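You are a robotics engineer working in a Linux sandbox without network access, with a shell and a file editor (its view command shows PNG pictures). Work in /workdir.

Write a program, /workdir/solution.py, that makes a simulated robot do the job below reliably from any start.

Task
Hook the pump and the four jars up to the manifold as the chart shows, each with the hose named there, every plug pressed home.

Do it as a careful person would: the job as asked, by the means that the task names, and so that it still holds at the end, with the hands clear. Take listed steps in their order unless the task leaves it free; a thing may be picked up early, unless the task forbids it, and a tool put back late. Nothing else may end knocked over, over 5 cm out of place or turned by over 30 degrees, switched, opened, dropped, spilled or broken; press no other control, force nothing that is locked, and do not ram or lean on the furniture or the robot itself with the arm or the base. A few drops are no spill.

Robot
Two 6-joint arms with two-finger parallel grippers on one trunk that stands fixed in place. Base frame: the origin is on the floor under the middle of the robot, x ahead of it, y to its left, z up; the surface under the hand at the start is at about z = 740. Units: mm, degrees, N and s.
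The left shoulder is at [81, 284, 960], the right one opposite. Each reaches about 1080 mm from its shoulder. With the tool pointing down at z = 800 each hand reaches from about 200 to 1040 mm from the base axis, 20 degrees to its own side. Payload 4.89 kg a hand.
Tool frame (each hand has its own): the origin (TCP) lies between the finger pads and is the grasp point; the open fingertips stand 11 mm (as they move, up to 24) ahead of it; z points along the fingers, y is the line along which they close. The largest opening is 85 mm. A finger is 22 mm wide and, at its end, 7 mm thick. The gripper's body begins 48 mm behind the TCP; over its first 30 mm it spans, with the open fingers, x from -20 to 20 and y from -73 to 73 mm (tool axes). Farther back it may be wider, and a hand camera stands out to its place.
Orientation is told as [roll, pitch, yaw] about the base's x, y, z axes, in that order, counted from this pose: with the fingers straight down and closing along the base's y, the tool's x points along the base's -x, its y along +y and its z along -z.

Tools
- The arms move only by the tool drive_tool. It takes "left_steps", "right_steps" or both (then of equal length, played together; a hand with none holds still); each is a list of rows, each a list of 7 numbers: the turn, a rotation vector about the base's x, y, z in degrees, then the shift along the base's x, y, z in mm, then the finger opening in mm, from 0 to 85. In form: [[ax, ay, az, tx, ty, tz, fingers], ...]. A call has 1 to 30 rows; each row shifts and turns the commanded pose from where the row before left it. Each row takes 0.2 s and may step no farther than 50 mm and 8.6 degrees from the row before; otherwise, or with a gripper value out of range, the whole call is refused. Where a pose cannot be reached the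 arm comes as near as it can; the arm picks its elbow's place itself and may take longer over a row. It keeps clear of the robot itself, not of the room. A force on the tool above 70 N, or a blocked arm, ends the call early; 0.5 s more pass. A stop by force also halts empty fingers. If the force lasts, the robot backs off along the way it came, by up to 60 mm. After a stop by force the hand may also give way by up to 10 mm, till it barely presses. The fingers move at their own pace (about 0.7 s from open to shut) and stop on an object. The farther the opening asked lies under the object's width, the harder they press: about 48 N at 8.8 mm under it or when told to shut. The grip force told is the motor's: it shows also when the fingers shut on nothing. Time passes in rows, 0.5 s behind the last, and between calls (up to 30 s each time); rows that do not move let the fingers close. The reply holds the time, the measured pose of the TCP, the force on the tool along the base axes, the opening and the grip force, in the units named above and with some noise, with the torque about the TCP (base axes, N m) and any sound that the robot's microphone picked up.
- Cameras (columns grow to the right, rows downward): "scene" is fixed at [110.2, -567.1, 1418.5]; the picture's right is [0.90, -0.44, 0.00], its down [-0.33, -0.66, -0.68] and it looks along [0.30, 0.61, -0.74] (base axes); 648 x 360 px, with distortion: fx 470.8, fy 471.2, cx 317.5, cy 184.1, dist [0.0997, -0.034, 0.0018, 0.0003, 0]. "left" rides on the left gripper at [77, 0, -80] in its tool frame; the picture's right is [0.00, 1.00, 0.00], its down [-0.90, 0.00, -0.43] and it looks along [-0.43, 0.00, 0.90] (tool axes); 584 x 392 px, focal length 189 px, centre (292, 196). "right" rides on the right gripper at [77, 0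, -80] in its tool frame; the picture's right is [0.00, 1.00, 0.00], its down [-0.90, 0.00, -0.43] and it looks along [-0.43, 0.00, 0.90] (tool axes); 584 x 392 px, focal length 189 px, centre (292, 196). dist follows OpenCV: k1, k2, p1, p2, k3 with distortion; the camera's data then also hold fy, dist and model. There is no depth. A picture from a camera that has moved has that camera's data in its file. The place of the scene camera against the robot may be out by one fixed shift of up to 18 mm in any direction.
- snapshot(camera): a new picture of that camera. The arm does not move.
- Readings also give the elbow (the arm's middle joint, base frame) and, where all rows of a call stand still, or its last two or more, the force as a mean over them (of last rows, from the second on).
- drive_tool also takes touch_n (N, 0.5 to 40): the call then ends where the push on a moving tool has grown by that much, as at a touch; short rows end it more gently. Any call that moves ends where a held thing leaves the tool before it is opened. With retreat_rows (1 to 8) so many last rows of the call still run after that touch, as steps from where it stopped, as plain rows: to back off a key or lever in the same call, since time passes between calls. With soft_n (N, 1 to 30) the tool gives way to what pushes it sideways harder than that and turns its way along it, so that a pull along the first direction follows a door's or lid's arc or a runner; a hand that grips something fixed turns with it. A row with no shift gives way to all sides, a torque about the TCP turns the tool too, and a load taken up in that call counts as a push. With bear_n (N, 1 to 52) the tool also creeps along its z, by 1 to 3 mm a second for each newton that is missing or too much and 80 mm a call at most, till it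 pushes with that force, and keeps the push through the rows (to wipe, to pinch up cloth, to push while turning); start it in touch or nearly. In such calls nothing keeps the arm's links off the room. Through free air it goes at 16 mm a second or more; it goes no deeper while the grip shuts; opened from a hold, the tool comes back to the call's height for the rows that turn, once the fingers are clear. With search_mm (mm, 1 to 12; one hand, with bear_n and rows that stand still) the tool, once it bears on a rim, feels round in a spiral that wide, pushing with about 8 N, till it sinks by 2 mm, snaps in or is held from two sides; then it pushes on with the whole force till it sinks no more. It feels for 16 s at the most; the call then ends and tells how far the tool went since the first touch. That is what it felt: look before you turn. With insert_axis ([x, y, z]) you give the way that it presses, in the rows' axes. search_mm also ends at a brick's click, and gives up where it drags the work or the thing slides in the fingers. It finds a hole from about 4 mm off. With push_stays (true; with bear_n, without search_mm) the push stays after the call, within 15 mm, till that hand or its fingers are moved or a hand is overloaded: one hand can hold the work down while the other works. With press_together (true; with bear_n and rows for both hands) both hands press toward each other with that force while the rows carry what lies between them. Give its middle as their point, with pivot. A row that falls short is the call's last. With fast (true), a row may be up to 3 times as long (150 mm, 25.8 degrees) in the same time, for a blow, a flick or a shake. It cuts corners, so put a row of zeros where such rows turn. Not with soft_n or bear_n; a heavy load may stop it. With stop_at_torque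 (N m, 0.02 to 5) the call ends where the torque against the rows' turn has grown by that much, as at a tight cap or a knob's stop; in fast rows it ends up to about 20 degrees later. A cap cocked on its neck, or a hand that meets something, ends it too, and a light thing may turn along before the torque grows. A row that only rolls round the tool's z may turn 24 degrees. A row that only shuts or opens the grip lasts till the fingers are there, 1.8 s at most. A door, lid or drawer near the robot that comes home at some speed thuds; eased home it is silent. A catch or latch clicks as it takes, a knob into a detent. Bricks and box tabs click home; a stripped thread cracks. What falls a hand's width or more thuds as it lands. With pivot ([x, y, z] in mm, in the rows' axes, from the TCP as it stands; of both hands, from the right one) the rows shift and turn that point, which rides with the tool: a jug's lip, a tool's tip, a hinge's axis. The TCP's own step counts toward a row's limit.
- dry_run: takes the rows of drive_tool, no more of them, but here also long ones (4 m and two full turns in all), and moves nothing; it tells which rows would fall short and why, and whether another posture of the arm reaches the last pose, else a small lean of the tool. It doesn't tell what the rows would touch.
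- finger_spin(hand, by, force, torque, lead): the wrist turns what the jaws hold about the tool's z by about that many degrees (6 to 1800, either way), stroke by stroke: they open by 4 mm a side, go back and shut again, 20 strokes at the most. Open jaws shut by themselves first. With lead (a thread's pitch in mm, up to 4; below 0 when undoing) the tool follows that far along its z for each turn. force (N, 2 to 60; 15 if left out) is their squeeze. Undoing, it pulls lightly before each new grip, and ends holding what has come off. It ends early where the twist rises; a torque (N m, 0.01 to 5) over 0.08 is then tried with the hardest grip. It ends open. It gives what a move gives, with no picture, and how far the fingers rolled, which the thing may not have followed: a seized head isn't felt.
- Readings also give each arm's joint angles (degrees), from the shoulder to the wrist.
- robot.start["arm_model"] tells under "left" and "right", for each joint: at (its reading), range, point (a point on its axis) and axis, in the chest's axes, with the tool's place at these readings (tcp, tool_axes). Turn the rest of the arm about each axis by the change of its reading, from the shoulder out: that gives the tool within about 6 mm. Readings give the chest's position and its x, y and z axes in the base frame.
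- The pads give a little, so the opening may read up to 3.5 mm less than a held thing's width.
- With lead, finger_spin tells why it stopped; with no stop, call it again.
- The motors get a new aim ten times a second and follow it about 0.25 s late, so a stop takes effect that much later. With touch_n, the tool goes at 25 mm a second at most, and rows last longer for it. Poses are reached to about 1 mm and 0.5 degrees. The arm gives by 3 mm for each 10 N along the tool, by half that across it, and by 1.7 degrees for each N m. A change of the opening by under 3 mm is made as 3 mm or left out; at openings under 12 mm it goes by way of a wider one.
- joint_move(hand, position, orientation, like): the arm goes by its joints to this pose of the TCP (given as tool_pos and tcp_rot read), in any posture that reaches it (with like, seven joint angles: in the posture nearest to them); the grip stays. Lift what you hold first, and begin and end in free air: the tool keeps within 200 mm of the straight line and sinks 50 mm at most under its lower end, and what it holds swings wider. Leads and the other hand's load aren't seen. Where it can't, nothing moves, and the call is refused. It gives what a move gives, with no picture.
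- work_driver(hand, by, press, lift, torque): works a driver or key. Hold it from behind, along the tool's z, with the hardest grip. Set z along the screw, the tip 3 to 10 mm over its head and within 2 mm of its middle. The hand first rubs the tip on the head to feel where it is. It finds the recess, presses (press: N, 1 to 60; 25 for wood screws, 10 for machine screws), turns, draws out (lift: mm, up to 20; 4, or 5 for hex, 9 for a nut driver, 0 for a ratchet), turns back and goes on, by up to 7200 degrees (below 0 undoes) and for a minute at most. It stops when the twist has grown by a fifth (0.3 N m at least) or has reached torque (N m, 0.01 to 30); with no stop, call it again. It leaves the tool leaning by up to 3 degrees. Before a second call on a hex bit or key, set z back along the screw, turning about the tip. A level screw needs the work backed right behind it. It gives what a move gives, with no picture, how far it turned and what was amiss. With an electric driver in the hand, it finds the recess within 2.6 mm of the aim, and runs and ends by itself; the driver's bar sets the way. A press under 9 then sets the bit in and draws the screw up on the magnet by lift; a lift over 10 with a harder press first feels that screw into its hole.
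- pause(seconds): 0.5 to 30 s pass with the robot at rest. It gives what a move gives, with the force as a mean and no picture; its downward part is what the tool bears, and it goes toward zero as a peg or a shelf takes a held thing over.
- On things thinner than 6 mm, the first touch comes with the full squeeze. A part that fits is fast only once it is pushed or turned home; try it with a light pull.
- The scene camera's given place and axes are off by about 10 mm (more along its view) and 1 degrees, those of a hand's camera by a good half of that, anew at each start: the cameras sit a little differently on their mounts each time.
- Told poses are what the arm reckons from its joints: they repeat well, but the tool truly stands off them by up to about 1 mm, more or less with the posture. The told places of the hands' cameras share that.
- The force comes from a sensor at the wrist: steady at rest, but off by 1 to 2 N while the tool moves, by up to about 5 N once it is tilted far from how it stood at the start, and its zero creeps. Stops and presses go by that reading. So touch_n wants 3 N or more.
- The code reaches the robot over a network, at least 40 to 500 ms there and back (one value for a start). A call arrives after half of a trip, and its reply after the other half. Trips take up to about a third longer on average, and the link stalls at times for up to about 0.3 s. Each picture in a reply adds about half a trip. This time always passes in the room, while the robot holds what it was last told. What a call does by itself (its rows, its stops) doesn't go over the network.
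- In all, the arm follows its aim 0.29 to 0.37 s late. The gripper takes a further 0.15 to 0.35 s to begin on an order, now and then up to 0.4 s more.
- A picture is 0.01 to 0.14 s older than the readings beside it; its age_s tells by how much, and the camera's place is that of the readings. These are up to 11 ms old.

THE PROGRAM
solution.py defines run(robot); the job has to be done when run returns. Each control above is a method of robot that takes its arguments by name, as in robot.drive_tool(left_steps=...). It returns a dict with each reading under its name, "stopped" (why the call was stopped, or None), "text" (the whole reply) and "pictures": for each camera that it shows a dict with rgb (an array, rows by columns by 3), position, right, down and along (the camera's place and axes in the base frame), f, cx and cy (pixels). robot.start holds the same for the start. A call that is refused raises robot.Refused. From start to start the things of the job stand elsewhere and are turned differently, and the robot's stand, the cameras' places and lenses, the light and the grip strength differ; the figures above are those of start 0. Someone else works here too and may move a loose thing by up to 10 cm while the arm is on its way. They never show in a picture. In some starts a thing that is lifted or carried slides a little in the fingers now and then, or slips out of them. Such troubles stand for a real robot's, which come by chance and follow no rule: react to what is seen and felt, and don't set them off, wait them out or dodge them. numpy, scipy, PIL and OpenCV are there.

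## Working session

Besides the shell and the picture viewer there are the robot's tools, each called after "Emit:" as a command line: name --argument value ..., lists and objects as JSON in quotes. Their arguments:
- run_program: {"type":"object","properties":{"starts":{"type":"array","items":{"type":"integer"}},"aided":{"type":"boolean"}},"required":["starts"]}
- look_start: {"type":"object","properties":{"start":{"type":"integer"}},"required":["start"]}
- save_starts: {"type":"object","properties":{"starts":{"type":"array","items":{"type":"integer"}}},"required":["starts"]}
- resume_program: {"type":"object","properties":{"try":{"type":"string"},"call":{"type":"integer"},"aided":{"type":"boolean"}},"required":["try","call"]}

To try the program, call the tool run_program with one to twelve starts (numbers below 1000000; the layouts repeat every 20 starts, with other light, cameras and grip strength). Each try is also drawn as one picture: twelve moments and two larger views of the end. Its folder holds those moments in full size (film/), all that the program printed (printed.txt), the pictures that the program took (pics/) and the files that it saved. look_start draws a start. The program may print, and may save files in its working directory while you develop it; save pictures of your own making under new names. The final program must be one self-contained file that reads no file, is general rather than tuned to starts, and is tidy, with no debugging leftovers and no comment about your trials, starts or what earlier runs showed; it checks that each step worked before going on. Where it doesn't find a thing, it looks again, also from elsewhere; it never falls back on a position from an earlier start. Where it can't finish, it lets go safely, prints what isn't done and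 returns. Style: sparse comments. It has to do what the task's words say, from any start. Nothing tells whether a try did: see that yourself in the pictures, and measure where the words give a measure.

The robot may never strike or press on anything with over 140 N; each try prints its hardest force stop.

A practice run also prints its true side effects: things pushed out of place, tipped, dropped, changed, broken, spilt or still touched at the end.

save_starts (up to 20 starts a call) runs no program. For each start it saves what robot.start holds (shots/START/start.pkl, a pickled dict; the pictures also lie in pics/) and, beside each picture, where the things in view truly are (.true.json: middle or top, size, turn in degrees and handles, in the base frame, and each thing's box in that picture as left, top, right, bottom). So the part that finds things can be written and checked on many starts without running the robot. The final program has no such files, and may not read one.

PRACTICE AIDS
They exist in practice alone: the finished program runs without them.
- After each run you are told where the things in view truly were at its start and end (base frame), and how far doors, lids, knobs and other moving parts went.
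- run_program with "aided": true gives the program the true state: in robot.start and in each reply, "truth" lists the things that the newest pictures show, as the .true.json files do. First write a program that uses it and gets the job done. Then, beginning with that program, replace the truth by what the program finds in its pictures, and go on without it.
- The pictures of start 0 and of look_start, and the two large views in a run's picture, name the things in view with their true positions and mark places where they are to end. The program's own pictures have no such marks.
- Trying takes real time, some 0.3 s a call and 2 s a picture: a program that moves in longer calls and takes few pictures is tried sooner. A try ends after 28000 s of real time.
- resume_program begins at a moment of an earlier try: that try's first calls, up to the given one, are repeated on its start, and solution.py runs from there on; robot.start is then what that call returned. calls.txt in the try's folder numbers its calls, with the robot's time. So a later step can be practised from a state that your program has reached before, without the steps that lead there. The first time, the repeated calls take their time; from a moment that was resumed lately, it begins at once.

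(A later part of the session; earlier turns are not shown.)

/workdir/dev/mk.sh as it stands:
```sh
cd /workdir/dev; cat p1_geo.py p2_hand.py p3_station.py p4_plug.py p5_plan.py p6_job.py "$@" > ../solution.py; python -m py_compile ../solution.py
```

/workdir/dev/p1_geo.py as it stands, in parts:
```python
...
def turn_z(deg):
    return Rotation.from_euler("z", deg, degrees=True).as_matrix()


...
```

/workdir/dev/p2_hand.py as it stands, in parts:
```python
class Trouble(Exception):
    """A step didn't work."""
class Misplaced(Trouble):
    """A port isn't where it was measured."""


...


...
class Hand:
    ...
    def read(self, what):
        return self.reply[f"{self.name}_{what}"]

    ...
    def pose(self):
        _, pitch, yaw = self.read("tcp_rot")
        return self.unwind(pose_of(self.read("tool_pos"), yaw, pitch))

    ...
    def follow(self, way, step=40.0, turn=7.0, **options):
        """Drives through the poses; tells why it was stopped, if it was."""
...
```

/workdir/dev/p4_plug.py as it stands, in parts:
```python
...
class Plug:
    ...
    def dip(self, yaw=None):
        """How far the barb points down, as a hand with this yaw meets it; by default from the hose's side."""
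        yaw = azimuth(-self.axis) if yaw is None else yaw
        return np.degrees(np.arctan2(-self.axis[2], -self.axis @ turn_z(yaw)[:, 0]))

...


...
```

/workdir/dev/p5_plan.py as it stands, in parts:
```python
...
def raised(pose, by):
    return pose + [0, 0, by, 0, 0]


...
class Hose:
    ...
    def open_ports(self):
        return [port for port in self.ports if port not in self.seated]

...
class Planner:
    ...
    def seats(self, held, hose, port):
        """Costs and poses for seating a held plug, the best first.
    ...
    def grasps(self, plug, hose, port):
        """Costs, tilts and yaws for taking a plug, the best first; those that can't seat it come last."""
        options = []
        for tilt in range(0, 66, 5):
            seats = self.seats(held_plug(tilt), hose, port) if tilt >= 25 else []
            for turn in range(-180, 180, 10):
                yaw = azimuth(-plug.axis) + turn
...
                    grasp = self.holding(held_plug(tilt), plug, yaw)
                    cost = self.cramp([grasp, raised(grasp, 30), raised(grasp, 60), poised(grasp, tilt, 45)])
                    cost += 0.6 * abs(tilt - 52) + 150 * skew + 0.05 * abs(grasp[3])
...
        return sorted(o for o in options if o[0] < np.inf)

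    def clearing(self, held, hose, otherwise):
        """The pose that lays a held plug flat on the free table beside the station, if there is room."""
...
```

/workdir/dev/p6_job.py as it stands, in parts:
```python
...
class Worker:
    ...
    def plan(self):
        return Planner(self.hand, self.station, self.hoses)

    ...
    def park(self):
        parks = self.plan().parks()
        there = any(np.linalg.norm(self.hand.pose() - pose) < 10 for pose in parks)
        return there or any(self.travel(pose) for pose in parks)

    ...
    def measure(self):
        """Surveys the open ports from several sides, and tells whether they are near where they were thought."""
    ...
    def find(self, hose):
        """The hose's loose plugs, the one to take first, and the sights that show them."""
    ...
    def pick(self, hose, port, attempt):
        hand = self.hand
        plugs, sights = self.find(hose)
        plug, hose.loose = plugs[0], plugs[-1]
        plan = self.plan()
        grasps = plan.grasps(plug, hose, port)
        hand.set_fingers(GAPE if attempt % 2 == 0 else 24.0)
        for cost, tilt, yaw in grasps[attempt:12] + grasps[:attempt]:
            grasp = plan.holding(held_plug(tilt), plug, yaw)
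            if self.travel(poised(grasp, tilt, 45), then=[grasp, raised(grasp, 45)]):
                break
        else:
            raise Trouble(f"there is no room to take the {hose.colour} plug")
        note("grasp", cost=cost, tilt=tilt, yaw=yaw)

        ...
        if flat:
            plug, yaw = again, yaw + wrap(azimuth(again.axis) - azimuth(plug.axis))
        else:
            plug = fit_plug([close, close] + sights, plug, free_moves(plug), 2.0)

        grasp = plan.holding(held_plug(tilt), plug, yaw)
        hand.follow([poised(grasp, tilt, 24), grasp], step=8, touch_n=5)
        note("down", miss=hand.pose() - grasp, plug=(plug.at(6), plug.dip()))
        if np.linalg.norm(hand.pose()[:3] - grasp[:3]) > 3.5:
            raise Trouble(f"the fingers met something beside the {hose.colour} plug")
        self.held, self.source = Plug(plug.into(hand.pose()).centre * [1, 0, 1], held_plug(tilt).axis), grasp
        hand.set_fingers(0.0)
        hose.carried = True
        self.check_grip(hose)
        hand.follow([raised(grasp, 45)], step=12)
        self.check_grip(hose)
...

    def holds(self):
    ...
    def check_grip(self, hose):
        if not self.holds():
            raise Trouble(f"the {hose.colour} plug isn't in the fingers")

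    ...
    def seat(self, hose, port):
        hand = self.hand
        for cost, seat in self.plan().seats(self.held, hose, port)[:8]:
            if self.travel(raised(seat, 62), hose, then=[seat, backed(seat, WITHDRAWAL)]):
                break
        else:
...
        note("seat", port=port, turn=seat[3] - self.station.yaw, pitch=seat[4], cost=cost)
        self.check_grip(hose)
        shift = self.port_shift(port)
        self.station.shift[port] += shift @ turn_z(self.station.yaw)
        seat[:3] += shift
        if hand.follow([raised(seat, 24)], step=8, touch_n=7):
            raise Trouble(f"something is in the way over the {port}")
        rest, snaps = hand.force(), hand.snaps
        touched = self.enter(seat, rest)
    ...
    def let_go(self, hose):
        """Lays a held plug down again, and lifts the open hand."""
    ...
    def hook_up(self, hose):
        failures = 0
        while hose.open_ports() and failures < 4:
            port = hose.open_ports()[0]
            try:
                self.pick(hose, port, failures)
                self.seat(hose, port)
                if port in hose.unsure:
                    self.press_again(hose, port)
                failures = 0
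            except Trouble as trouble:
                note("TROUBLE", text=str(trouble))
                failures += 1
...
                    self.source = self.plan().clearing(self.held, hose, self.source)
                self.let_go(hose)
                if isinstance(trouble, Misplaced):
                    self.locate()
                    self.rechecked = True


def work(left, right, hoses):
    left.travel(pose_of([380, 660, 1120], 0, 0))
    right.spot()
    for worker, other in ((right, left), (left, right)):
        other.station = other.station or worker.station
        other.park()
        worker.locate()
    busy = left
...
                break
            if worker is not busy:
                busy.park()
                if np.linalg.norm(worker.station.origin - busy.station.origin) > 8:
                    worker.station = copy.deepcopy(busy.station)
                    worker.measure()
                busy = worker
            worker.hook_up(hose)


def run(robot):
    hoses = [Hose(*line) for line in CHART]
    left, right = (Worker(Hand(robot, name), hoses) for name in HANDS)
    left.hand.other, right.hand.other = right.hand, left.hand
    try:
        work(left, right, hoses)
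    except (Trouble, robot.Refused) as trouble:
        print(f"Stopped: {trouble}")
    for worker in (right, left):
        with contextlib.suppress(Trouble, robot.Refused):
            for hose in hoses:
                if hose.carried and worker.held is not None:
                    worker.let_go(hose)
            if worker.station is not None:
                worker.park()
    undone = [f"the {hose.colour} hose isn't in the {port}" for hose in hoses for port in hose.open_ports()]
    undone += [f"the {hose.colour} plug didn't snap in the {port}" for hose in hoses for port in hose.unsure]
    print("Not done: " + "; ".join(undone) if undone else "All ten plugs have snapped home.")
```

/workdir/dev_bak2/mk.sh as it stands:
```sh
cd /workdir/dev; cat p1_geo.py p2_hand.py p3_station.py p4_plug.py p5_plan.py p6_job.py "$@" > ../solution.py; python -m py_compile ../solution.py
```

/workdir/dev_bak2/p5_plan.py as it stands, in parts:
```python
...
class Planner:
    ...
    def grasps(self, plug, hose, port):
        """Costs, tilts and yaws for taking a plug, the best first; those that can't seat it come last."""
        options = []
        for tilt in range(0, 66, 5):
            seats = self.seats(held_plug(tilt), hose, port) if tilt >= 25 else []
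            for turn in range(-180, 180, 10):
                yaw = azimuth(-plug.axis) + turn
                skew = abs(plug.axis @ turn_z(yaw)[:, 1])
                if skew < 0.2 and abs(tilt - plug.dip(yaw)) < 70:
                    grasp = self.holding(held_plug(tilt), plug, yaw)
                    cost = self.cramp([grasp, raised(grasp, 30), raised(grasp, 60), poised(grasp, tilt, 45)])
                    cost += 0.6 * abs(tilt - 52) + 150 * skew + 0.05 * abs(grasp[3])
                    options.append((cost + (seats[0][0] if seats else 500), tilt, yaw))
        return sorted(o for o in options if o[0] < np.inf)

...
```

```bash
cd /workdir/dev; grep -n "skew" p5_plan.py p6_job.py; python - <<'E'
s=open('p5_plan.py').read()
s=s.replace('''                skew = abs(plug.axis @ turn_z(yaw)[:, 1])
                if skew < 0.2 and abs(tilt - plug.dip(yaw)) < 70:''','''                skew = plug.skew(yaw)
                if skew < 0.52 and abs(tilt - plug.dip(yaw)) < 70:''')
s=s.replace("options.append((cost + (seats[0][0] if seats else 500), tilt, yaw))","options.append((cost + (seats[0][0] if seats and skew < 0.2 else 500), tilt, yaw))")
open('p5_plan.py','w').write(s)
s=open('p4_plug.py').read()
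s=s.replace('''-self.axis @ turn_z(yaw)[:, 0]))
''','''-self.axis @ turn_z(yaw)[:, 0]))

    def skew(self, yaw):
        """The sine of the angle between the plug and the pads of a hand with this yaw."""
        return abs(self.axis @ turn_z(yaw)[:, 1])
''')
open('p4_plug.py','w').write(s)
s=open('p6_job.py').read()
s=s.replace('''        hand.follow([raised(grasp, 45)], step=12)
        self.check_grip(hose)
''','''        hand.follow([raised(grasp, 45)], step=12)
        self.check_grip(hose)
        if plug.skew(yaw) > 0.3:
            raise Awkward(f"the {hose.colour} plug was taken askew")
''')
s=s.replace('''            self.source = self.plan().clearing(self.held, hose, self.source)
            raise Trouble(f"the {hose.colour} plug must be taken another way")
''','''            raise Awkward(f"the {hose.colour} plug can't be seated as it is held")
''')
s=s.replace('''                failures += 1
                self.let_go(hose)
''','''                failures += 1
                if isinstance(trouble, Awkward):
                    self.source = self.plan().clearing(self.held, hose, self.source)
                self.let_go(hose)
''')
a=s.index('    busy = left\n'); b=s.index('def run(robot):')
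s=s[:a]+'''    busy = left
    for hose in 2 * hoses:
        for worker in (left, right)[::hose.side]:
            if not hose.open_ports():
                break
            if worker is not busy:
                busy.park()
                if np.linalg.norm(worker.station.origin - busy.station.origin) > 8:
                    worker.station = copy.deepcopy(busy.station)
                    worker.measure()
                busy = worker
            worker.hook_up(hose)


'''+s[b:]
open('p6_job.py','w').write(s)
s=open('p2_hand.py').read()
s=s.replace('''    """A port isn't where it was measured."""
''','''    """A port isn't where it was measured."""


class Awkward(Trouble):
    """A held plug has to be laid down in the open and taken anew."""
''')
open('p2_hand.py','w').write(s)
E
grep -n "skew\|Awkward" p*.py; sed 's/>= 12:/>= 25:/; s/\]\[:12\])/][:6])/' dbg12.py > dbg25.py; sh mk.sh dbg25.py inj.py && echo built
```

```text
p5_plan.py:137:                skew = abs(plug.axis @ turn_z(yaw)[:, 1])
p5_plan.py:138:                if skew < 0.2 and abs(tilt - plug.dip(yaw)) < 70:
p5_plan.py:141:                    cost += 0.6 * abs(tilt - 52) + 150 * skew + 0.05 * abs(grasp[3])
p2_hand.py:11:class Awkward(Trouble):
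p4_plug.py:38:    def skew(self, yaw):
p5_plan.py:137:                skew = plug.skew(yaw)
p5_plan.py:138:                if skew < 0.52 and abs(tilt - plug.dip(yaw)) < 70:
p5_plan.py:141:                    cost += 0.6 * abs(tilt - 52) + 150 * skew + 0.05 * abs(grasp[3])
p5_plan.py:142:                    options.append((cost + (seats[0][0] if seats and skew < 0.2 else 500), tilt, yaw))
p6_job.py:172:        if plug.skew(yaw) > 0.3:
p6_job.py:173:            raise Awkward(f"the {hose.colour} plug was taken askew")
p6_job.py:270:            raise Awkward(f"the {hose.colour} plug can't be seated as it is held")
p6_job.py:342:                if isinstance(trouble, Awkward):
built
```

Emit:
run_program --starts '[41,49,42,56,57]' --aided true

```text
start 41: the program ran to its end; ended at 2064 s after 1648 calls; force stops 0; side effects: none; picture: runs/016_start41/film.png
truly, at the start (base frame, mm): black hose middle [463.0, 495.0, 753.0]; black hose plug middle [358.0, 509.0, 756.0], turned 40.0 degrees; black hose plug middle [360.0, 471.0, 756.0], turned -35.0 degrees; yellow hose middle [493.0, 573.0, 752.0]; yellow hose plug middle [354.0, 585.0, 756.0], turned 16.0 degrees; yellow hose plug middle [356.0, 547.0, 756.0], turned -11.0 degrees; red hose middle [481.0, -139.0, 752.0]; red hose plug middle [342.0, -121.0, 756.0], turned 10.0 degrees; red hose plug middle [343.0, -159.0, 756.0], turned -9.0 degrees; blue hose middle [481.0, -218.0, 752.0]; blue hose plug middle [343.0, -199.0, 756.0], turned 11.0 degrees; blue hose plug middle [343.0, -237.0, 756.0], turned -13.0 degrees; green hose middle [480.0, -60.0, 752.0]; green hose plug middle [342.0, -43.0, 756.0], turned 14.0 degrees; green hose plug middle [342.0, -81.0, 756.0], turned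 -10.0 degrees; peas jar with adapter middle [558.0, 81.0, 825.0], turned -85.0 degrees
truly, at the end (base frame, mm): black hose middle [433.0, 294.0, 907.0]; black hose plug middle [419.0, 353.0, 820.0], turned 135.0 degrees; black hose plug middle [417.0, 258.0, 792.0], turned -146.0 degrees; yellow hose middle [546.0, 483.0, 834.0]; yellow hose plug middle [533.0, 367.0, 904.0], turned 145.0 degrees; yellow hose plug middle [417.0, 629.0, 749.0], turned -132.0 degrees; red hose middle [526.0, 217.0, 896.0]; red hose plug middle [541.0, 272.0, 904.0], turned -139.0 degrees; red hose plug middle [421.0, 206.0, 792.0], turned -177.0 degrees; blue hose middle [561.0, 105.0, 908.0]; blue hose plug middle [435.0, 51.0, 792.0], turned 164.0 degrees; blue hose plug middle [549.0, 176.0, 904.0], turned 3.0 degrees; green hose middle [551.0, 133.0, 906.0]; green hose plug middle [426.0, 154.0, 792.0], turned -169.0 degrees; green hose plug middle [558.0, 81.0, 904.0], turned -15.0 degrees; corn jar with adapter middle [533.0, 367.0, 825.0], turned -85.0 degrees
CRASH RuntimeError('too many troubles')
troubles ['c111 t160 p27 TROUBLE text=injected drop', 'c215 t294 p59 TROUBLE text=no loose black plug is to be seen', 'c307 t406 p88 TROUBLE text=no loose black plug is to be seen', 'c399 t521 p117 TROUBLE text=no loose black plug is to be see', 'c470 t632 p140 TROUBLE text=no loose black plug is to be see', 'c541 t734 p162 TROUBLE text=no loose black plug is to be see']

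start 49: the program ran to its end; ended at 993 s after 736 calls; force stops 0; side effects: none; picture: runs/016_start49/film.png
truly, at the start (base frame, mm): black hose middle [402.0, 595.0, 753.0]; black hose plug middle [297.0, 609.0, 756.0], turned 40.0 degrees; black hose plug middle [299.0, 571.0, 756.0], turned -35.0 degrees; yellow hose middle [432.0, 673.0, 752.0]; yellow hose plug middle [293.0, 685.0, 756.0], turned 16.0 degrees; yellow hose plug middle [295.0, 647.0, 756.0], turned -11.0 degrees; red hose middle [436.0, -34.0, 752.0]; red hose plug middle [298.0, -11.0, 756.0], turned 8.0 degrees; red hose plug middle [297.0, -49.0, 756.0], turned -11.0 degrees; blue hose middle [434.0, -113.0, 752.0]; blue hose plug middle [296.0, -89.0, 756.0], turned 9.0 degrees; blue hose plug middle [295.0, -127.0, 756.0], turned -15.0 degrees; green hose middle [438.0, 45.0, 752.0]; green hose plug middle [300.0, 67.0, 756.0], turned 12.0 degrees; green hose plug middle [299.0, 29.0, 756.0], turned -12.0 degrees; peas jar with adapter middle [493.0, 179.0, 825.0], turned -90.0 degrees
truly, at the end (base frame, mm): black hose plug middle [377.0, 462.0, 820.0], turned 133.0 degrees; yellow hose middle [433.0, 622.0, 752.0]; yellow hose plug middle [290.0, 691.0, 756.0], turned -31.0 degrees; yellow hose plug middle [307.0, 531.0, 749.0], turned -157.0 degrees; red hose middle [437.0, -15.0, 753.0]; red hose plug middle [302.0, 48.0, 756.0], turned -65.0 degrees; red hose plug middle [297.0, -49.0, 756.0], turned -71.0 degrees; blue hose middle [384.0, 261.0, 940.0]; blue hose plug middle [368.0, 159.0, 792.0], turned 170.0 degrees; blue hose plug middle [493.0, 275.0, 904.0], turned -1.0 degrees; green hose middle [438.0, 45.0, 752.0]; green hose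 plug middle [300.0, 67.0, 756.0], turned -18.0 degrees; green hose plug middle [299.0, 28.0, 756.0], turned 7.0 degrees; short hose board middle [408.0, 639.0, 744.0], turned -89.0 degrees; corn jar with adapter middle [491.0, 467.0, 825.0], turned -90.0 degrees; beans jar with adapter middle [491.0, 371.0, 825.0], turned -90.0 degrees
CRASH RuntimeError('too many troubles')
troubles ['c151 t210 p32 TROUBLE text=injected drop', 'c164 t228 p35 TROUBLE text=there is no room to take the yell', 'c177 t243 p38 TROUBLE text=there is no room to take the yell', "c196 t268 p42 TROUBLE text=the yellow plug isn't in the fing", 'c227 t311 p51 TROUBLE text=no loose yellow plug is to be see', 'c254 t345 p60 TROUBLE text=no loose yellow plug is to be see']

start 42: the program ran to its end; ended at 918 s after 508 calls; force stops 0; side effects: none; picture: runs/016_start42/film.png
truly, at the start (base frame, mm): black hose middle [419.0, 601.0, 753.0]; black hose plug middle [315.0, 617.0, 756.0], turned 38.0 degrees; black hose plug middle [316.0, 579.0, 756.0], turned -36.0 degrees; yellow hose middle [451.0, 677.0, 752.0]; yellow hose plug middle [313.0, 693.0, 756.0], turned 15.0 degrees; yellow hose plug middle [314.0, 655.0, 756.0], turned -12.0 degrees; red hose middle [455.0, -32.0, 752.0]; red hose plug middle [316.0, -23.0, 756.0], turned 14.0 degrees; red hose plug middle [318.0, -61.0, 756.0], turned -6.0 degrees; blue hose middle [460.0, -111.0, 752.0]; blue hose plug middle [321.0, -101.0, 756.0], turned 14.0 degrees; blue hose plug middle [324.0, -139.0, 756.0], turned -9.0 degrees; green hose middle [449.0, 47.0, 752.0]; green hose plug middle [310.0, 55.0, 756.0], turned 17.0 degrees; green hose plug middle [313.0, 17.0, 756.0], turned -7.0 degrees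; peas jar with adapter middle [504.0, 181.0, 825.0], turned -90.0 degrees
truly, at the end (base frame, mm): black hose middle [391.0, 411.0, 909.0]; black hose plug middle [390.0, 465.0, 821.0], turned 132.0 degrees; black hose plug middle [379.0, 370.0, 792.0], turned -112.0 degrees; yellow hose middle [408.0, 379.0, 907.0]; yellow hose plug middle [379.0, 214.0, 792.0], turned 151.0 degrees; yellow hose plug middle [504.0, 469.0, 904.0], turned -108.0 degrees; red hose middle [431.0, 414.0, 926.0]; red hose plug middle [504.0, 373.0, 904.0], turned -44.0 degrees; blue hose middle [484.0, 257.0, 878.0]; blue hose plug middle [379.0, 162.0, 792.0], turned 179.0 degrees; green hose middle [508.0, 230.0, 895.0]; green hose plug middle [379.0, 266.0, 792.0], turned 180.0 degrees; green hose plug middle [504.0, 181.0, 904.0], turned -79.0 degrees
All ten plugs have snapped home.
troubles ['c264 t467 p49 TROUBLE text=injected drop', 'c426 t757 p77 TROUBLE text=injected drop', 'c450 t804 p81 TROUBLE text=injected drop']

start 56: the program ran to its end; ended at 1579 s after 982 calls; force stops 0; side effects: none; picture: runs/016_start56/film.png
truly, at the start (base frame, mm): black hose middle [457.0, 548.0, 753.0]; black hose plug middle [352.0, 559.0, 756.0], turned 41.0 degrees; black hose plug middle [355.0, 521.0, 756.0], turned -33.0 degrees; yellow hose middle [486.0, 626.0, 752.0]; yellow hose plug middle [347.0, 635.0, 756.0], turned 17.0 degrees; yellow hose plug middle [349.0, 597.0, 756.0], turned -10.0 degrees; red hose middle [488.0, -101.0, 752.0]; red hose plug middle [354.0, -63.0, 756.0], turned 2.0 degrees; red hose plug middle [348.0, -101.0, 756.0], turned -18.0 degrees; blue hose middle [477.0, -179.0, 752.0]; blue hose plug middle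 [343.0, -140.0, 756.0], turned 2.0 degrees; blue hose plug middle [338.0, -178.0, 756.0], turned -21.0 degrees; green hose middle [499.0, -23.0, 752.0]; green hose plug middle [365.0, 14.0, 756.0], turned 5.0 degrees; green hose plug middle [359.0, -23.0, 756.0], turned -19.0 degrees; corn jar with adapter middle [554.0, 419.0, 825.0], turned -90.0 degrees
truly, at the end (base frame, mm): black hose middle [450.0, 356.0, 907.0]; black hose plug middle [440.0, 415.0, 820.0], turned 121.0 degrees; black hose plug middle [429.0, 320.0, 792.0], turned -132.0 degrees; yellow hose middle [544.0, 482.0, 850.0]; yellow hose plug middle [554.0, 419.0, 904.0], turned -110.0 degrees; yellow hose plug middle [468.0, 337.0, 764.0], turned -25.0 degrees; red hose middle [562.0, 282.0, 876.0]; red hose plug middle [429.0, 268.0, 792.0], turned -177.0 degrees; red hose plug middle [554.0, 323.0, 904.0], turned -83.0 degrees; blue hose middle [466.0, 236.0, 898.0]; blue hose plug middle [429.0, 112.0, 792.0], turned 170.0 degrees; blue hose plug middle [554.0, 227.0, 904.0], turned -2.0 degrees; green hose middle [558.0, 181.0, 897.0]; green hose plug middle [429.0, 216.0, 792.0], turned -155.0 degrees; green hose plug middle [554.0, 131.0, 904.0], turned -80.0 degrees
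Not done: the yellow hose isn't in the CORN port
troubles ['c150 t225 p32 TROUBLE text=injected drop', 'c261 t393 p59 TROUBLE text=there is no room to take the yell', 'c286 t451 p65 TROUBLE text=there is no room to take the yell', 'c312 t514 p71 TROUBLE text=there is no room to take the yell', 'c338 t577 p77 TROUBLE text=there is no room to take the yell', 'c353 t612 p80 TROUBLE text=there is no room to take the yell']

start 57: the program ran to its end; ended at 1189 s after 815 calls; force stops 0; side effects: none; picture: runs/016_start57/film.png
truly, at the start (base frame, mm): black hose middle [463.0, 505.0, 753.0]; black hose plug middle [357.0, 511.0, 756.0], turned 44.0 degrees; black hose plug middle [362.0, 473.0, 756.0], turned -31.0 degrees; yellow hose middle [487.0, 584.0, 752.0]; yellow hose plug middle [349.0, 587.0, 756.0], turned 20.0 degrees; yellow hose plug middle [353.0, 549.0, 756.0], turned -7.0 degrees; red hose middle [491.0, -161.0, 752.0]; red hose plug middle [357.0, -122.0, 756.0], turned 1.0 degrees; red hose plug middle [352.0, -159.0, 756.0], turned -18.0 degrees; blue hose middle [480.0, -239.0, 752.0]; blue hose plug middle [346.0, -199.0, 756.0], turned 2.0 degrees; blue hose plug middle [340.0, -236.0, 756.0], turned -22.0 degrees; green hose middle [503.0, -82.0, 752.0]; green hose plug middle [369.0, -44.0, 756.0], turned 5.0 degrees; green hose plug middle [363.0, -82.0, 756.0], turned -19.0 degrees; corn jar with adapter middle [554.0, 369.0, 825.0], turned -90.0 degrees
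truly, at the end (base frame, mm): black hose middle [452.0, 306.0, 907.0]; black hose plug middle [440.0, 365.0, 820.0], turned 123.0 degrees; black hose plug middle [429.0, 270.0, 792.0], turned -140.0 degrees; yellow hose middle [455.0, 274.0, 899.0]; yellow hose plug middle [429.0, 114.0, 793.0], turned 128.0 degrees; yellow hose plug middle [554.0, 369.0, 904.0], turned -108.0 degrees; red hose middle [539.0, 188.0, 841.0]; red hose plug middle [429.0, 218.0, 792.0], turned -179.0 degrees; red hose plug middle [467.0, 67.0, 763.0], turned -137.0 degrees; blue hose middle [474.0, 183.0, 852.0]; blue hose plug middle [429.0, 62.0, 792.0], turned -180.0 degrees; blue hose plug middle [554.0, 177.0, 904.0], turned 0.0 degrees; green hose middle [555.0, 148.0, 916.0]; green hose plug middle [429.0, 166.0, 792.0], turned 174.0 degrees; green hose plug middle [554.0, 81.0, 904.0], turned -83.0 degrees
Not done: the red hose isn't in the beans jar
troubles ['c266 t369 p51 TROUBLE text=injected drop', 'c288 t404 p57 TROUBLE text=there is no room to take the red ', 'c310 t432 p63 TROUBLE text=there is no room to take the red ', 'c332 t459 p69 TROUBLE text=there is no room to take the red ', 'c356 t495 p75 TROUBLE text=there is no room to take the red ', 'c378 t522 p81 TROUBLE text=there is no room to take the red ']
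```

```bash
cd /workdir; for s in 49 41; do echo == $s; grep -E " (TROUBLE|INJECT|seated|calibrated) " runs/016_start$s/notes.txt | cut -c1-125; done
```

```text
== 49
c19 t20 p5 calibrated n=37 views=4 origin=[431.5, 322.9, 739.8] yaw=-0.5 fix=[1.9, 1.3, -3.6, -0.0, 0.5, -0.5]
c36 t46 p10 calibrated n=45 views=5 origin=[431.2, 322.8, 740.6] yaw=0.54 fix=[3.7, -1.7, -11.3, 0.2, -0.1, -0.3]
c87 t119 p19 seated port=PUMP port stands=True snapped=True pic=False
c129 t177 p28 seated port=pump stands=True snapped=True pic=False
c151 t210 p32 INJECT colour=yellow seated=() at=[55.7, 127.8, 246.8] opening=0.0
c151 t210 p32 TROUBLE text=injected drop
c164 t228 p35 TROUBLE text=there is no room to take the yellow plug
c177 t243 p38 TROUBLE text=there is no room to take the yellow plug
c196 t268 p42 TROUBLE text=the yellow plug isn't in the fingers
c227 t311 p51 TROUBLE text=no loose yellow plug is to be seen
c254 t345 p60 TROUBLE text=no loose yellow plug is to be seen
c281 t379 p69 TROUBLE text=no loose yellow plug is to be seen
c308 t414 p78 TROUBLE text=no loose yellow plug is to be seen
c329 t441 p82 INJECT colour=red seated=() at=[-104.0, -287.2, 97.3] opening=0.0
c329 t441 p82 TROUBLE text=injected drop
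c346 t462 p86 TROUBLE text=the fingers met something beside the red plug
c363 t484 p90 TROUBLE text=the fingers met something beside the red plug
c380 t504 p94 TROUBLE text=the fingers met something beside the red plug
c401 t536 p98 TROUBLE text=the fingers met something beside the red plug
c418 t557 p102 TROUBLE text=the fingers met something beside the red plug
c435 t579 p106 TROUBLE text=the fingers met something beside the red plug
c452 t600 p110 TROUBLE text=the fingers met something beside the red plug
c509 t681 p119 seated port=APPLE port stands=True snapped=True pic=False
c554 t744 p125 seated port=apple jar stands=True snapped=True pic=False
c569 t765 p129 TROUBLE text=the fingers met something beside the green plug
c595 t793 p136 TROUBLE text=the fingers met something beside the green plug
c621 t821 p143 TROUBLE text=the fingers met something beside the green plug
c638 t842 p147 TROUBLE text=the fingers met something beside the green plug
c658 t877 p151 TROUBLE text=the fingers met something beside the green plug
c675 t903 p155 TROUBLE text=the fingers met something beside the green plug
c692 t929 p159 TROUBLE text=the fingers met something beside the green plug
c709 t955 p163 TROUBLE text=the fingers met something beside the green plug
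c723 t978 p166 TROUBLE text=there is no room to take the yellow plug
== 41
c22 t25 p6 calibrated n=47 views=5 origin=[484.6, 218.6, 741.0] yaw=5.1 fix=[1.4, -1.3, 3.2, 0.4, -0.1, -0.3]
c39 t52 p11 calibrated n=46 views=5 origin=[483.9, 219.3, 740.3] yaw=5.3 fix=[3.5, -4.2, 8.6, 0.2, -0.4, -0.0]
c80 t113 p20 seated port=PUMP port stands=True snapped=True pic=False
c111 t160 p27 INJECT colour=black seated=(PUMP port) at=[-56.2, 159.5, 161.6] opening=0.0
c111 t160 p27 TROUBLE text=injected drop
c215 t294 p59 TROUBLE text=no loose black plug is to be seen
c307 t406 p88 TROUBLE text=no loose black plug is to be seen
c399 t521 p117 TROUBLE text=no loose black plug is to be seen
c470 t632 p140 TROUBLE text=no loose black plug is to be seen
c541 t734 p162 TROUBLE text=no loose black plug is to be seen
c610 t839 p185 TROUBLE text=no loose black plug is to be seen
c670 t928 p205 TROUBLE text=no loose black plug is to be seen
c776 t953 p209 TROUBLE text=the yellow plug can't be seated as it is held
c879 t1006 p213 TROUBLE text=the yellow plug can't be seated as it is held
c900 t1054 p217 TROUBLE text=the fingers met something beside the yellow plug
c999 t1080 p221 TROUBLE text=the yellow plug can't be seated as it is held
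c1024 t1140 p226 TROUBLE text=there is no room to take the yellow plug
c1043 t1163 p231 TROUBLE text=there is no room to take the yellow plug
c1062 t1187 p236 TROUBLE text=there is no room to take the yellow plug
c1081 t1209 p241 TROUBLE text=there is no room to take the yellow plug
c1105 t1247 p245 INJECT colour=red seated=() at=[-102.4, -108.4, 120.1] opening=0.0
c1105 t1247 p245 TROUBLE text=injected drop
c1140 t1297 p251 seated port=BEANS port stands=True snapped=True pic=False
c1213 t1389 p266 seated port=beans jar stands=True snapped=True pic=False
c1246 t1437 p272 seated port=APPLE port stands=True snapped=True pic=False
c1279 t1486 p278 seated port=apple jar stands=True snapped=True pic=False
c1301 t1519 p282 INJECT colour=green seated=() at=[-143.7, -172.6, 134.4] opening=0.0
c1301 t1519 p282 TROUBLE text=injected drop
c1336 t1566 p288 seated port=PEAS port stands=True snapped=True pic=False
c1369 t1613 p294 seated port=peas jar stands=True snapped=True pic=False
c1413 t1680 p303 seated port=pump stands=True snapped=True pic=False
c1456 t1743 p309 seated port=corn jar stands=True snapped=True pic=False
c1471 t1763 p313 TROUBLE text=the fingers met something beside the yellow plug
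c1488 t1786 p317 TROUBLE text=the fingers met something beside the yellow plug
c1505 t1810 p321 TROUBLE text=the fingers met something beside the yellow plug
c1522 t1833 p325 TROUBLE text=the fingers met something beside the yellow plug
c1558 t1900 p335 TROUBLE text=no loose yellow plug is to be seen
c1592 t1958 p346 TROUBLE text=no loose yellow plug is to be seen
c1620 t2010 p355 TROUBLE text=no loose yellow plug is to be seen
```

```bash
cd /workdir; grep -v " travel \| press " runs/016_start49/notes.txt | sed -n '/INJECT colour=yellow/,/c254 /p' | cut -c1-200 | head -40
```

```text
c151 t210 p32 INJECT colour=yellow seated=() at=[55.7, 127.8, 246.8] opening=0.0
c151 t210 p32 TROUBLE text=injected drop
c163 t224 p35 found colour=yellow near=190 plugs=(([-114.0, 213.9, 8.0], 13.7, -0.0, 0.78), ([-131.6, 361.0, 16.0], -14.0, -0.0, 0.76))
c164 t228 p35 TROUBLE text=there is no room to take the yellow plug
c176 t239 p38 found colour=yellow near=190 plugs=(([-131.9, 361.1, 16.0], -14.4, -0.0, 0.8), ([-114.4, 213.8, 8.0], 13.7, -0.0, 0.76))
c177 t243 p38 TROUBLE text=there is no room to take the yellow plug
c189 t254 p41 found colour=yellow near=190 plugs=(([-131.4, 360.8, 16.0], -14.2, -0.0, 0.8), ([-114.6, 215.7, 10.7], 19.9, 8.8, 0.8))
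c192 t262 p41 grasp cost=581.4 tilt=60 yaw=49.9
c193 t262 p42 pregrasp d=[-0.4, -0.4, 1.2] turn=-4.1 dip=0.46 q=0.74
c194 t265 p42 down miss=[-0.9, -0.7, 3.2, -0.0, 0.1] plug=([308.6, 535.2, 750.6], 4.8)
c196 t268 p42 TROUBLE text=the yellow plug isn't in the fingers
c218 t300 p48 found colour=yellow near=270 plugs=()
c227 t311 p51 found colour=yellow near=270 plugs=()
c227 t311 p51 TROUBLE text=no loose yellow plug is to be seen
c245 t334 p57 found colour=yellow near=270 plugs=()
c254 t345 p60 found colour=yellow near=270 plugs=()
```

```bash
cd /workdir; echo 49; awk '{c=substr($1,2)+0} c>=196 && c<=218' runs/016_start49/notes.txt | cut -c1-190 | awk 'NR<=7 || /travel/' | head -14; echo 41; awk '{c=substr($1,2)+0} c>=660 && c<=780' runs/016_start41/notes.txt | cut -c1-220 | awk '!/ dry / || n++<4' | head -24; awk '{c=substr($1,2)+0} c>=1456 && c<=1490' runs/016_start41/notes.txt | grep -v " dry \| travel " | cut -c1-200
```

```text
49
c196 t268 p42 TROUBLE text=the yellow plug isn't in the fingers
c199 t272 p42 travel way=([100.0, 820.0, 1200.0, 90.0, 0.0])
c201 t276 p42 travel way=([418.4, -419.4, 1119.4, 0.0, 0.1], [407.9, 33.8, 1084.7, -40.3, 17.6], [397.3, 487.0, 1050.0, -80.5, 35.0], [397.3, 487.0, 1006.1, -80.5, 35.0])
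c204 t283 p43 travel way=([397.4, 488.3, 1005.6, -80.6, 34.9], [531.8, 430.4, 1000.3, -80.6, 34.9], [486.2, 372.4, 995.0, -40.5, 35.0], [486.2, 372.4, 956.1, -40.5, 35.0])
c207 t288 p44 travel way=([486.7, 371.9, 995.0, -40.5, 35.1], [397.2, 475.6, 1066.1, -80.5, 35.0])
c210 t291 p45 travel way=([397.4, 476.2, 1066.1, -80.8, 35.0], [423.1, 283.0, 995.0, -40.7, 22.5], [423.1, 283.0, 995.0, -0.5, 10.0], [423.1, 283.0, 957.6, -0.5, 10.0])
c213 t296 p46 travel way=([343.1, 163.0, 957.6, -0.5, 10.0])
c216 t298 p47 travel way=([498.4, 163.4, 980.1, -0.5, 35.0])
41
c661 t911 p202 found colour=black near=270 plugs=(([-64.0, 45.5, 60.7], -46.8, 75.8, 0.41), ([-55.2, 40.7, 71.9], 149.3, -27.1, 0.35), ([-45.1, 150.2, 72.8], -50.5, 34.6, 0.3))
c662 t911 p202 travel way=([638.5, 93.4, 1011.3, -34.9, 35.0], [616.0, 262.4, 975.6, 45.1, -15.0], [413.5, 431.5, 940.0, 45.1, -15.0], [413.5, 431.5, 881.5, 45.1, -15.0])
c665 t921 p203 travel way=([411.7, 401.9, 940.0, 125.1, -15.0], [411.7, 401.9, 921.5, 125.1, -15.0])
c668 t925 p204 travel way=([411.7, 401.2, 971.5, 125.2, -14.7], [354.5, 338.8, 971.5, 85.1, -15.0])
c670 t928 p205 found colour=black near=125 plugs=()
c670 t928 p205 TROUBLE text=no loose black plug is to be seen
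c671 t928 p205 dry text=right hand would fall short: row 2 (row 2: the arm would meet the other arm; short by 15.0 mm and 0.0 degrees;
c672 t928 p205 dry text=right hand would fall short: row 2 (row 2: the arm would meet the other arm; short by 15.0 mm and 0.0 degrees;
c673 t928 p205 dry text=right hand would fall short: row 2, 3 (row 2: the arm would meet the other arm; short by 15.0 mm and 0.0 degre
c674 t928 p205 dry text=right hand would fall short: row 2 (row 2: the arm would meet the other arm; short by 15.0 mm and 0.0 degrees;
c681 t928 p205 travel way=([394.6, 552.5, 854.2, 5.3, 10.0])
c684 t937 p206 travel way=([430.0, 628.3, 836.6, 5.3, 35.0])
c687 t939 p207 travel way=([470.0, 508.3, 836.6, 5.3, 35.0])
c689 t941 p208 found colour=yellow near=190 plugs=(([-89.3, 375.8, 16.0], 3.4, -0.0, 0.85), ([-90.6, 337.9, 16.0], 3.3, -0.0, 0.76))
c691 t945 p208 travel way=([378.1, 548.3, 818.5, 3.3, 50.0])
c692 t947 p208 grasp cost=7.4 tilt=50 yaw=3.3
c693 t947 p209 pregrasp d=[-0.02, -0.06, 0.0] turn=0.09 dip=-0.0 q=0.83
c694 t950 p209 down miss=[0.33, -0.36, -0.1, -0.26, 0.1] plug=([356.4, 547.0, 756.3], -0.0)
c776 t953 p209 TROUBLE text=the yellow plug can't be seated as it is held
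c778 t976 p209 travel way=([349.8, 538.2, 818.4, 5.3, 50.0])
c1456 t1743 p309 seated port=corn jar stands=True snapped=True pic=False
c1466 t1753 p312 found colour=yellow near=190 plugs=(([-26.7, 409.2, 10.0], -48.6, 10.7, 0.77), ([8.4, 378.4, 16.0], -22.8, -0.0, 0.29), ([25.4, 357.9, 16.0], -33.4, -0.0, 0.28))
c1469 t1760 p312 grasp cost=8.9 tilt=45 yaw=-48.6
c1470 t1760 p313 pregrasp d=[1.1, 0.3, -0.8] turn=3.6 dip=9.2 q=0.82
c1471 t1763 p313 down miss=[-1.0, 0.5, 4.2, -0.2, 0.1] plug=([415.7, 629.2, 748.6], 4.6)
c1471 t1763 p313 TROUBLE text=the fingers met something beside the yellow plug
c1483 t1776 p316 found colour=yellow near=190 plugs=(([-26.8, 410.2, 8.0], -43.2, -0.0, 0.79), ([130.7, 257.9, 44.7], -51.0, 26.6, 0.3), ([66.0, 326.2, 16.0], -32.0, -0.0, 0.28))
c1486 t1784 p316 grasp cost=9.1 tilt=50 yaw=-43.2
c1487 t1784 p317 pregrasp d=[1.0, -0.4, 0.0] turn=-2.0 dip=-0.0 q=0.93
c1488 t1786 p317 down miss=[-0.2, -0.1, 5.7, 0.3, 0.1] plug=([416.0, 629.2, 748.3], -0.0)
c1488 t1786 p317 TROUBLE text=the fingers met something beside the yellow plug
```

```bash
cd /workdir/dev; python - <<'E'
s=open('p6_job.py').read()
a=s.index('    busy = left\n'); b=s.index('def run(robot):')
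s=s[:a]+'''    busy = left
    for spare, hose in itertools.product((False, False, True), hoses):
        if not hose.open_ports():
            continue
        worker = left if (hose.side > 0) != spare else right
        if worker is not busy:
            if not busy.park():
                raise Trouble(f"the {busy.hand.name} hand finds no way out")
            if np.linalg.norm(worker.station.origin - busy.station.origin) > 8:
                worker.station = copy.deepcopy(busy.station)
                worker.measure()
            busy = worker
        worker.hook_up(hose)


'''+s[b:]
s=s.replace('''        plugs, sights = self.find(hose)
        plug, hose.loose = plugs[0], plugs[-1]
''','''        plugs, sights = self.find(hose)
        if attempt >= 2:
            plugs.reverse()
        plug, hose.loose = plugs[0], plugs[-1]
''')
s=s.replace("if np.linalg.norm(hand.pose()[:3] - grasp[:3]) > 3.5:","if np.linalg.norm(hand.pose()[:3] - grasp[:3]) > (3.5 if attempt < 2 else 6.5):")
open('p6_job.py','w').write(s)
E
sed -n '/    def pick/,/    def holds/p;/    def let_go/,$p' p6_job.py; sh mk.sh dbg.py && echo built
cd /workdir; echo "park choices in natural runs:"; grep -h " travel " runs/01[34]_start*/notes.txt | grep -oE "\[(100|200|350|450|420)\.0, -?[0-9.]+, (1200|1120)\.0, [0-9.]+, 0\.0\]\)" | sed -E 's/, [0-9]{3}\.[0-9], 1200/, y, 1200/' | sort | uniq -c
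```

```text
    def pick(self, hose, port, attempt):
        hand = self.hand
        plugs, sights = self.find(hose)
        if attempt >= 2:
            plugs.reverse()
        plug, hose.loose = plugs[0], plugs[-1]
        plan = self.plan()
        grasps = plan.grasps(plug, hose, port)
        hand.set_fingers(GAPE if attempt % 2 == 0 else 24.0)
        for cost, tilt, yaw in grasps[attempt:12] + grasps[:attempt]:
            grasp = plan.holding(held_plug(tilt), plug, yaw)
            if self.travel(poised(grasp, tilt, 45), then=[grasp, raised(grasp, 45)]):
                break
        else:
            raise Trouble(f"there is no room to take the {hose.colour} plug")
        note("grasp", cost=cost, tilt=tilt, yaw=yaw)

        close = Sight(hand.look(), hose.colour)
        flat = abs(plug.dip()) < 0.1
        again = fit_plug([close], plug, level_moves(plug) if flat else free_moves(plug), 3.0, 0.0002 if flat else 0.002)
        note("pregrasp", d=again.centre - plug.centre, turn=wrap(azimuth(again.axis) - azimuth(plug.axis)), dip=again.dip(), q=again.quality)
        if again.quality < 0.4 or np.linalg.norm(again.centre - plug.centre) > 7:
            raise Trouble(f"the {hose.colour} plug has moved")
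        if flat:
            plug, yaw = again, yaw + wrap(azimuth(again.axis) - azimuth(plug.axis))
        else:
            plug = fit_plug([close, close] + sights, plug, free_moves(plug), 2.0)

        grasp = plan.holding(held_plug(tilt), plug, yaw)
        hand.follow([poised(grasp, tilt, 24), grasp], step=8, touch_n=5)
        note("down", miss=hand.pose() - grasp, plug=(plug.at(6), plug.dip()))
        if np.linalg.norm(hand.pose()[:3] - grasp[:3]) > (3.5 if attempt < 2 else 6.5):
            raise Trouble(f"the fingers met something beside the {hose.colour} plug")
        self.held, self.source = Plug(plug.into(hand.pose()).centre * [1, 0, 1], held_plug(tilt).axis), grasp
        hand.set_fingers(0.0)
        hose.carried = True
        self.check_grip(hose)
        hand.follow([raised(grasp, 45)], step=12)
        self.check_grip(hose)
        if plug.skew(yaw) > 0.3:
            raise Awkward(f"the {hose.colour} plug was taken askew")

    def holds(self):
    def let_go(self, hose):
        """Lays a held plug down again, and lifts the open hand."""
        hand = self.hand
        if self.holds():
            hand.follow([raised(hand.pose(), 35)], step=8, touch_n=8)
            with contextlib.suppress(Trouble):
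                self.travel(raised(self.source, 45), hose)
            hand.follow([raised(hand.pose(), self.source[2] - hand.pose()[2])], step=8, touch_n=5)
        if self.held is not None and hose.seated:
            hose.loose = hose.trailing_plug(self.station, self.held.out_of(hand.pose()).centre)
        self.held, hose.carried = None, False
        if hand.opening < 85:
            hand.set_fingers(GAPE)
            hand.follow([poised(hand.pose(), 50, 45) if hand.pose()[4] > 0 else raised(hand.pose(), 45)],
                        step=10, touch_n=5)

    def hook_up(self, hose):
        failures = 0
        while hose.open_ports() and failures < 4:
            port = hose.open_ports()[0]
            try:
                self.pick(hose, port, failures)
                self.seat(hose, port)
                if port in hose.unsure:
                    self.press_again(hose, port)
                failures = 0
            except Trouble as trouble:
                note("TROUBLE", text=str(trouble))
                failures += 1
                if isinstance(trouble, Awkward):
                    self.source = self.plan().clearing(self.held, hose, self.source)
                self.let_go(hose)
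                if isinstance(trouble, Misplaced):
                    self.locate()
                    self.rechecked = True


def work(left, right, hoses):
    left.travel(pose_of([380, 660, 1120], 0, 0))
    right.spot()
    for worker, other in ((right, left), (left, right)):
        other.station = other.station or worker.station
        other.park()
        worker.locate()
    busy = left
    for spare, hose in itertools.product((False, False, True), hoses):
        if not hose.open_ports():
            continue
        worker = left if (hose.side > 0) != spare else right
        if worker is not busy:
            if not busy.park():
                raise Trouble(f"the {busy.hand.name} hand finds no way out")
            if np.linalg.norm(worker.station.origin - busy.station.origin) > 8:
                worker.station = copy.deepcopy(busy.station)
                worker.measure()
            busy = worker
        worker.hook_up(hose)


def run(robot):
    hoses = [Hose(*line) for line in CHART]
    left, right = (Worker(Hand(robot, name), hoses) for name in HANDS)
    left.hand.other, right.hand.other = right.hand, left.hand
    try:
        work(left, right, hoses)
    except (Trouble, robot.Refused) as trouble:
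        print(f"Stopped: {trouble}")
    for worker in (right, left):
        with contextlib.suppress(Trouble, robot.Refused):
            for hose in hoses:
                if hose.carried and worker.held is not None:
                    worker.let_go(hose)
            if worker.station is not None:
                worker.park()
    undone = [f"the {hose.colour} hose isn't in the {port}" for hose in hoses for port in hose.open_ports()]
    undone += [f"the {hose.colour} plug didn't snap in the {port}" for hose in hoses for port in hose.unsure]
    print("Not done: " + "; ".join(undone) if undone else "All ten plugs have snapped home.")
built
park choices in natural runs:
     36 [100.0, y, 1200.0, 90.0, 0.0])
     35 [420.0, -420.0, 1120.0, 0.0, 0.0])
```

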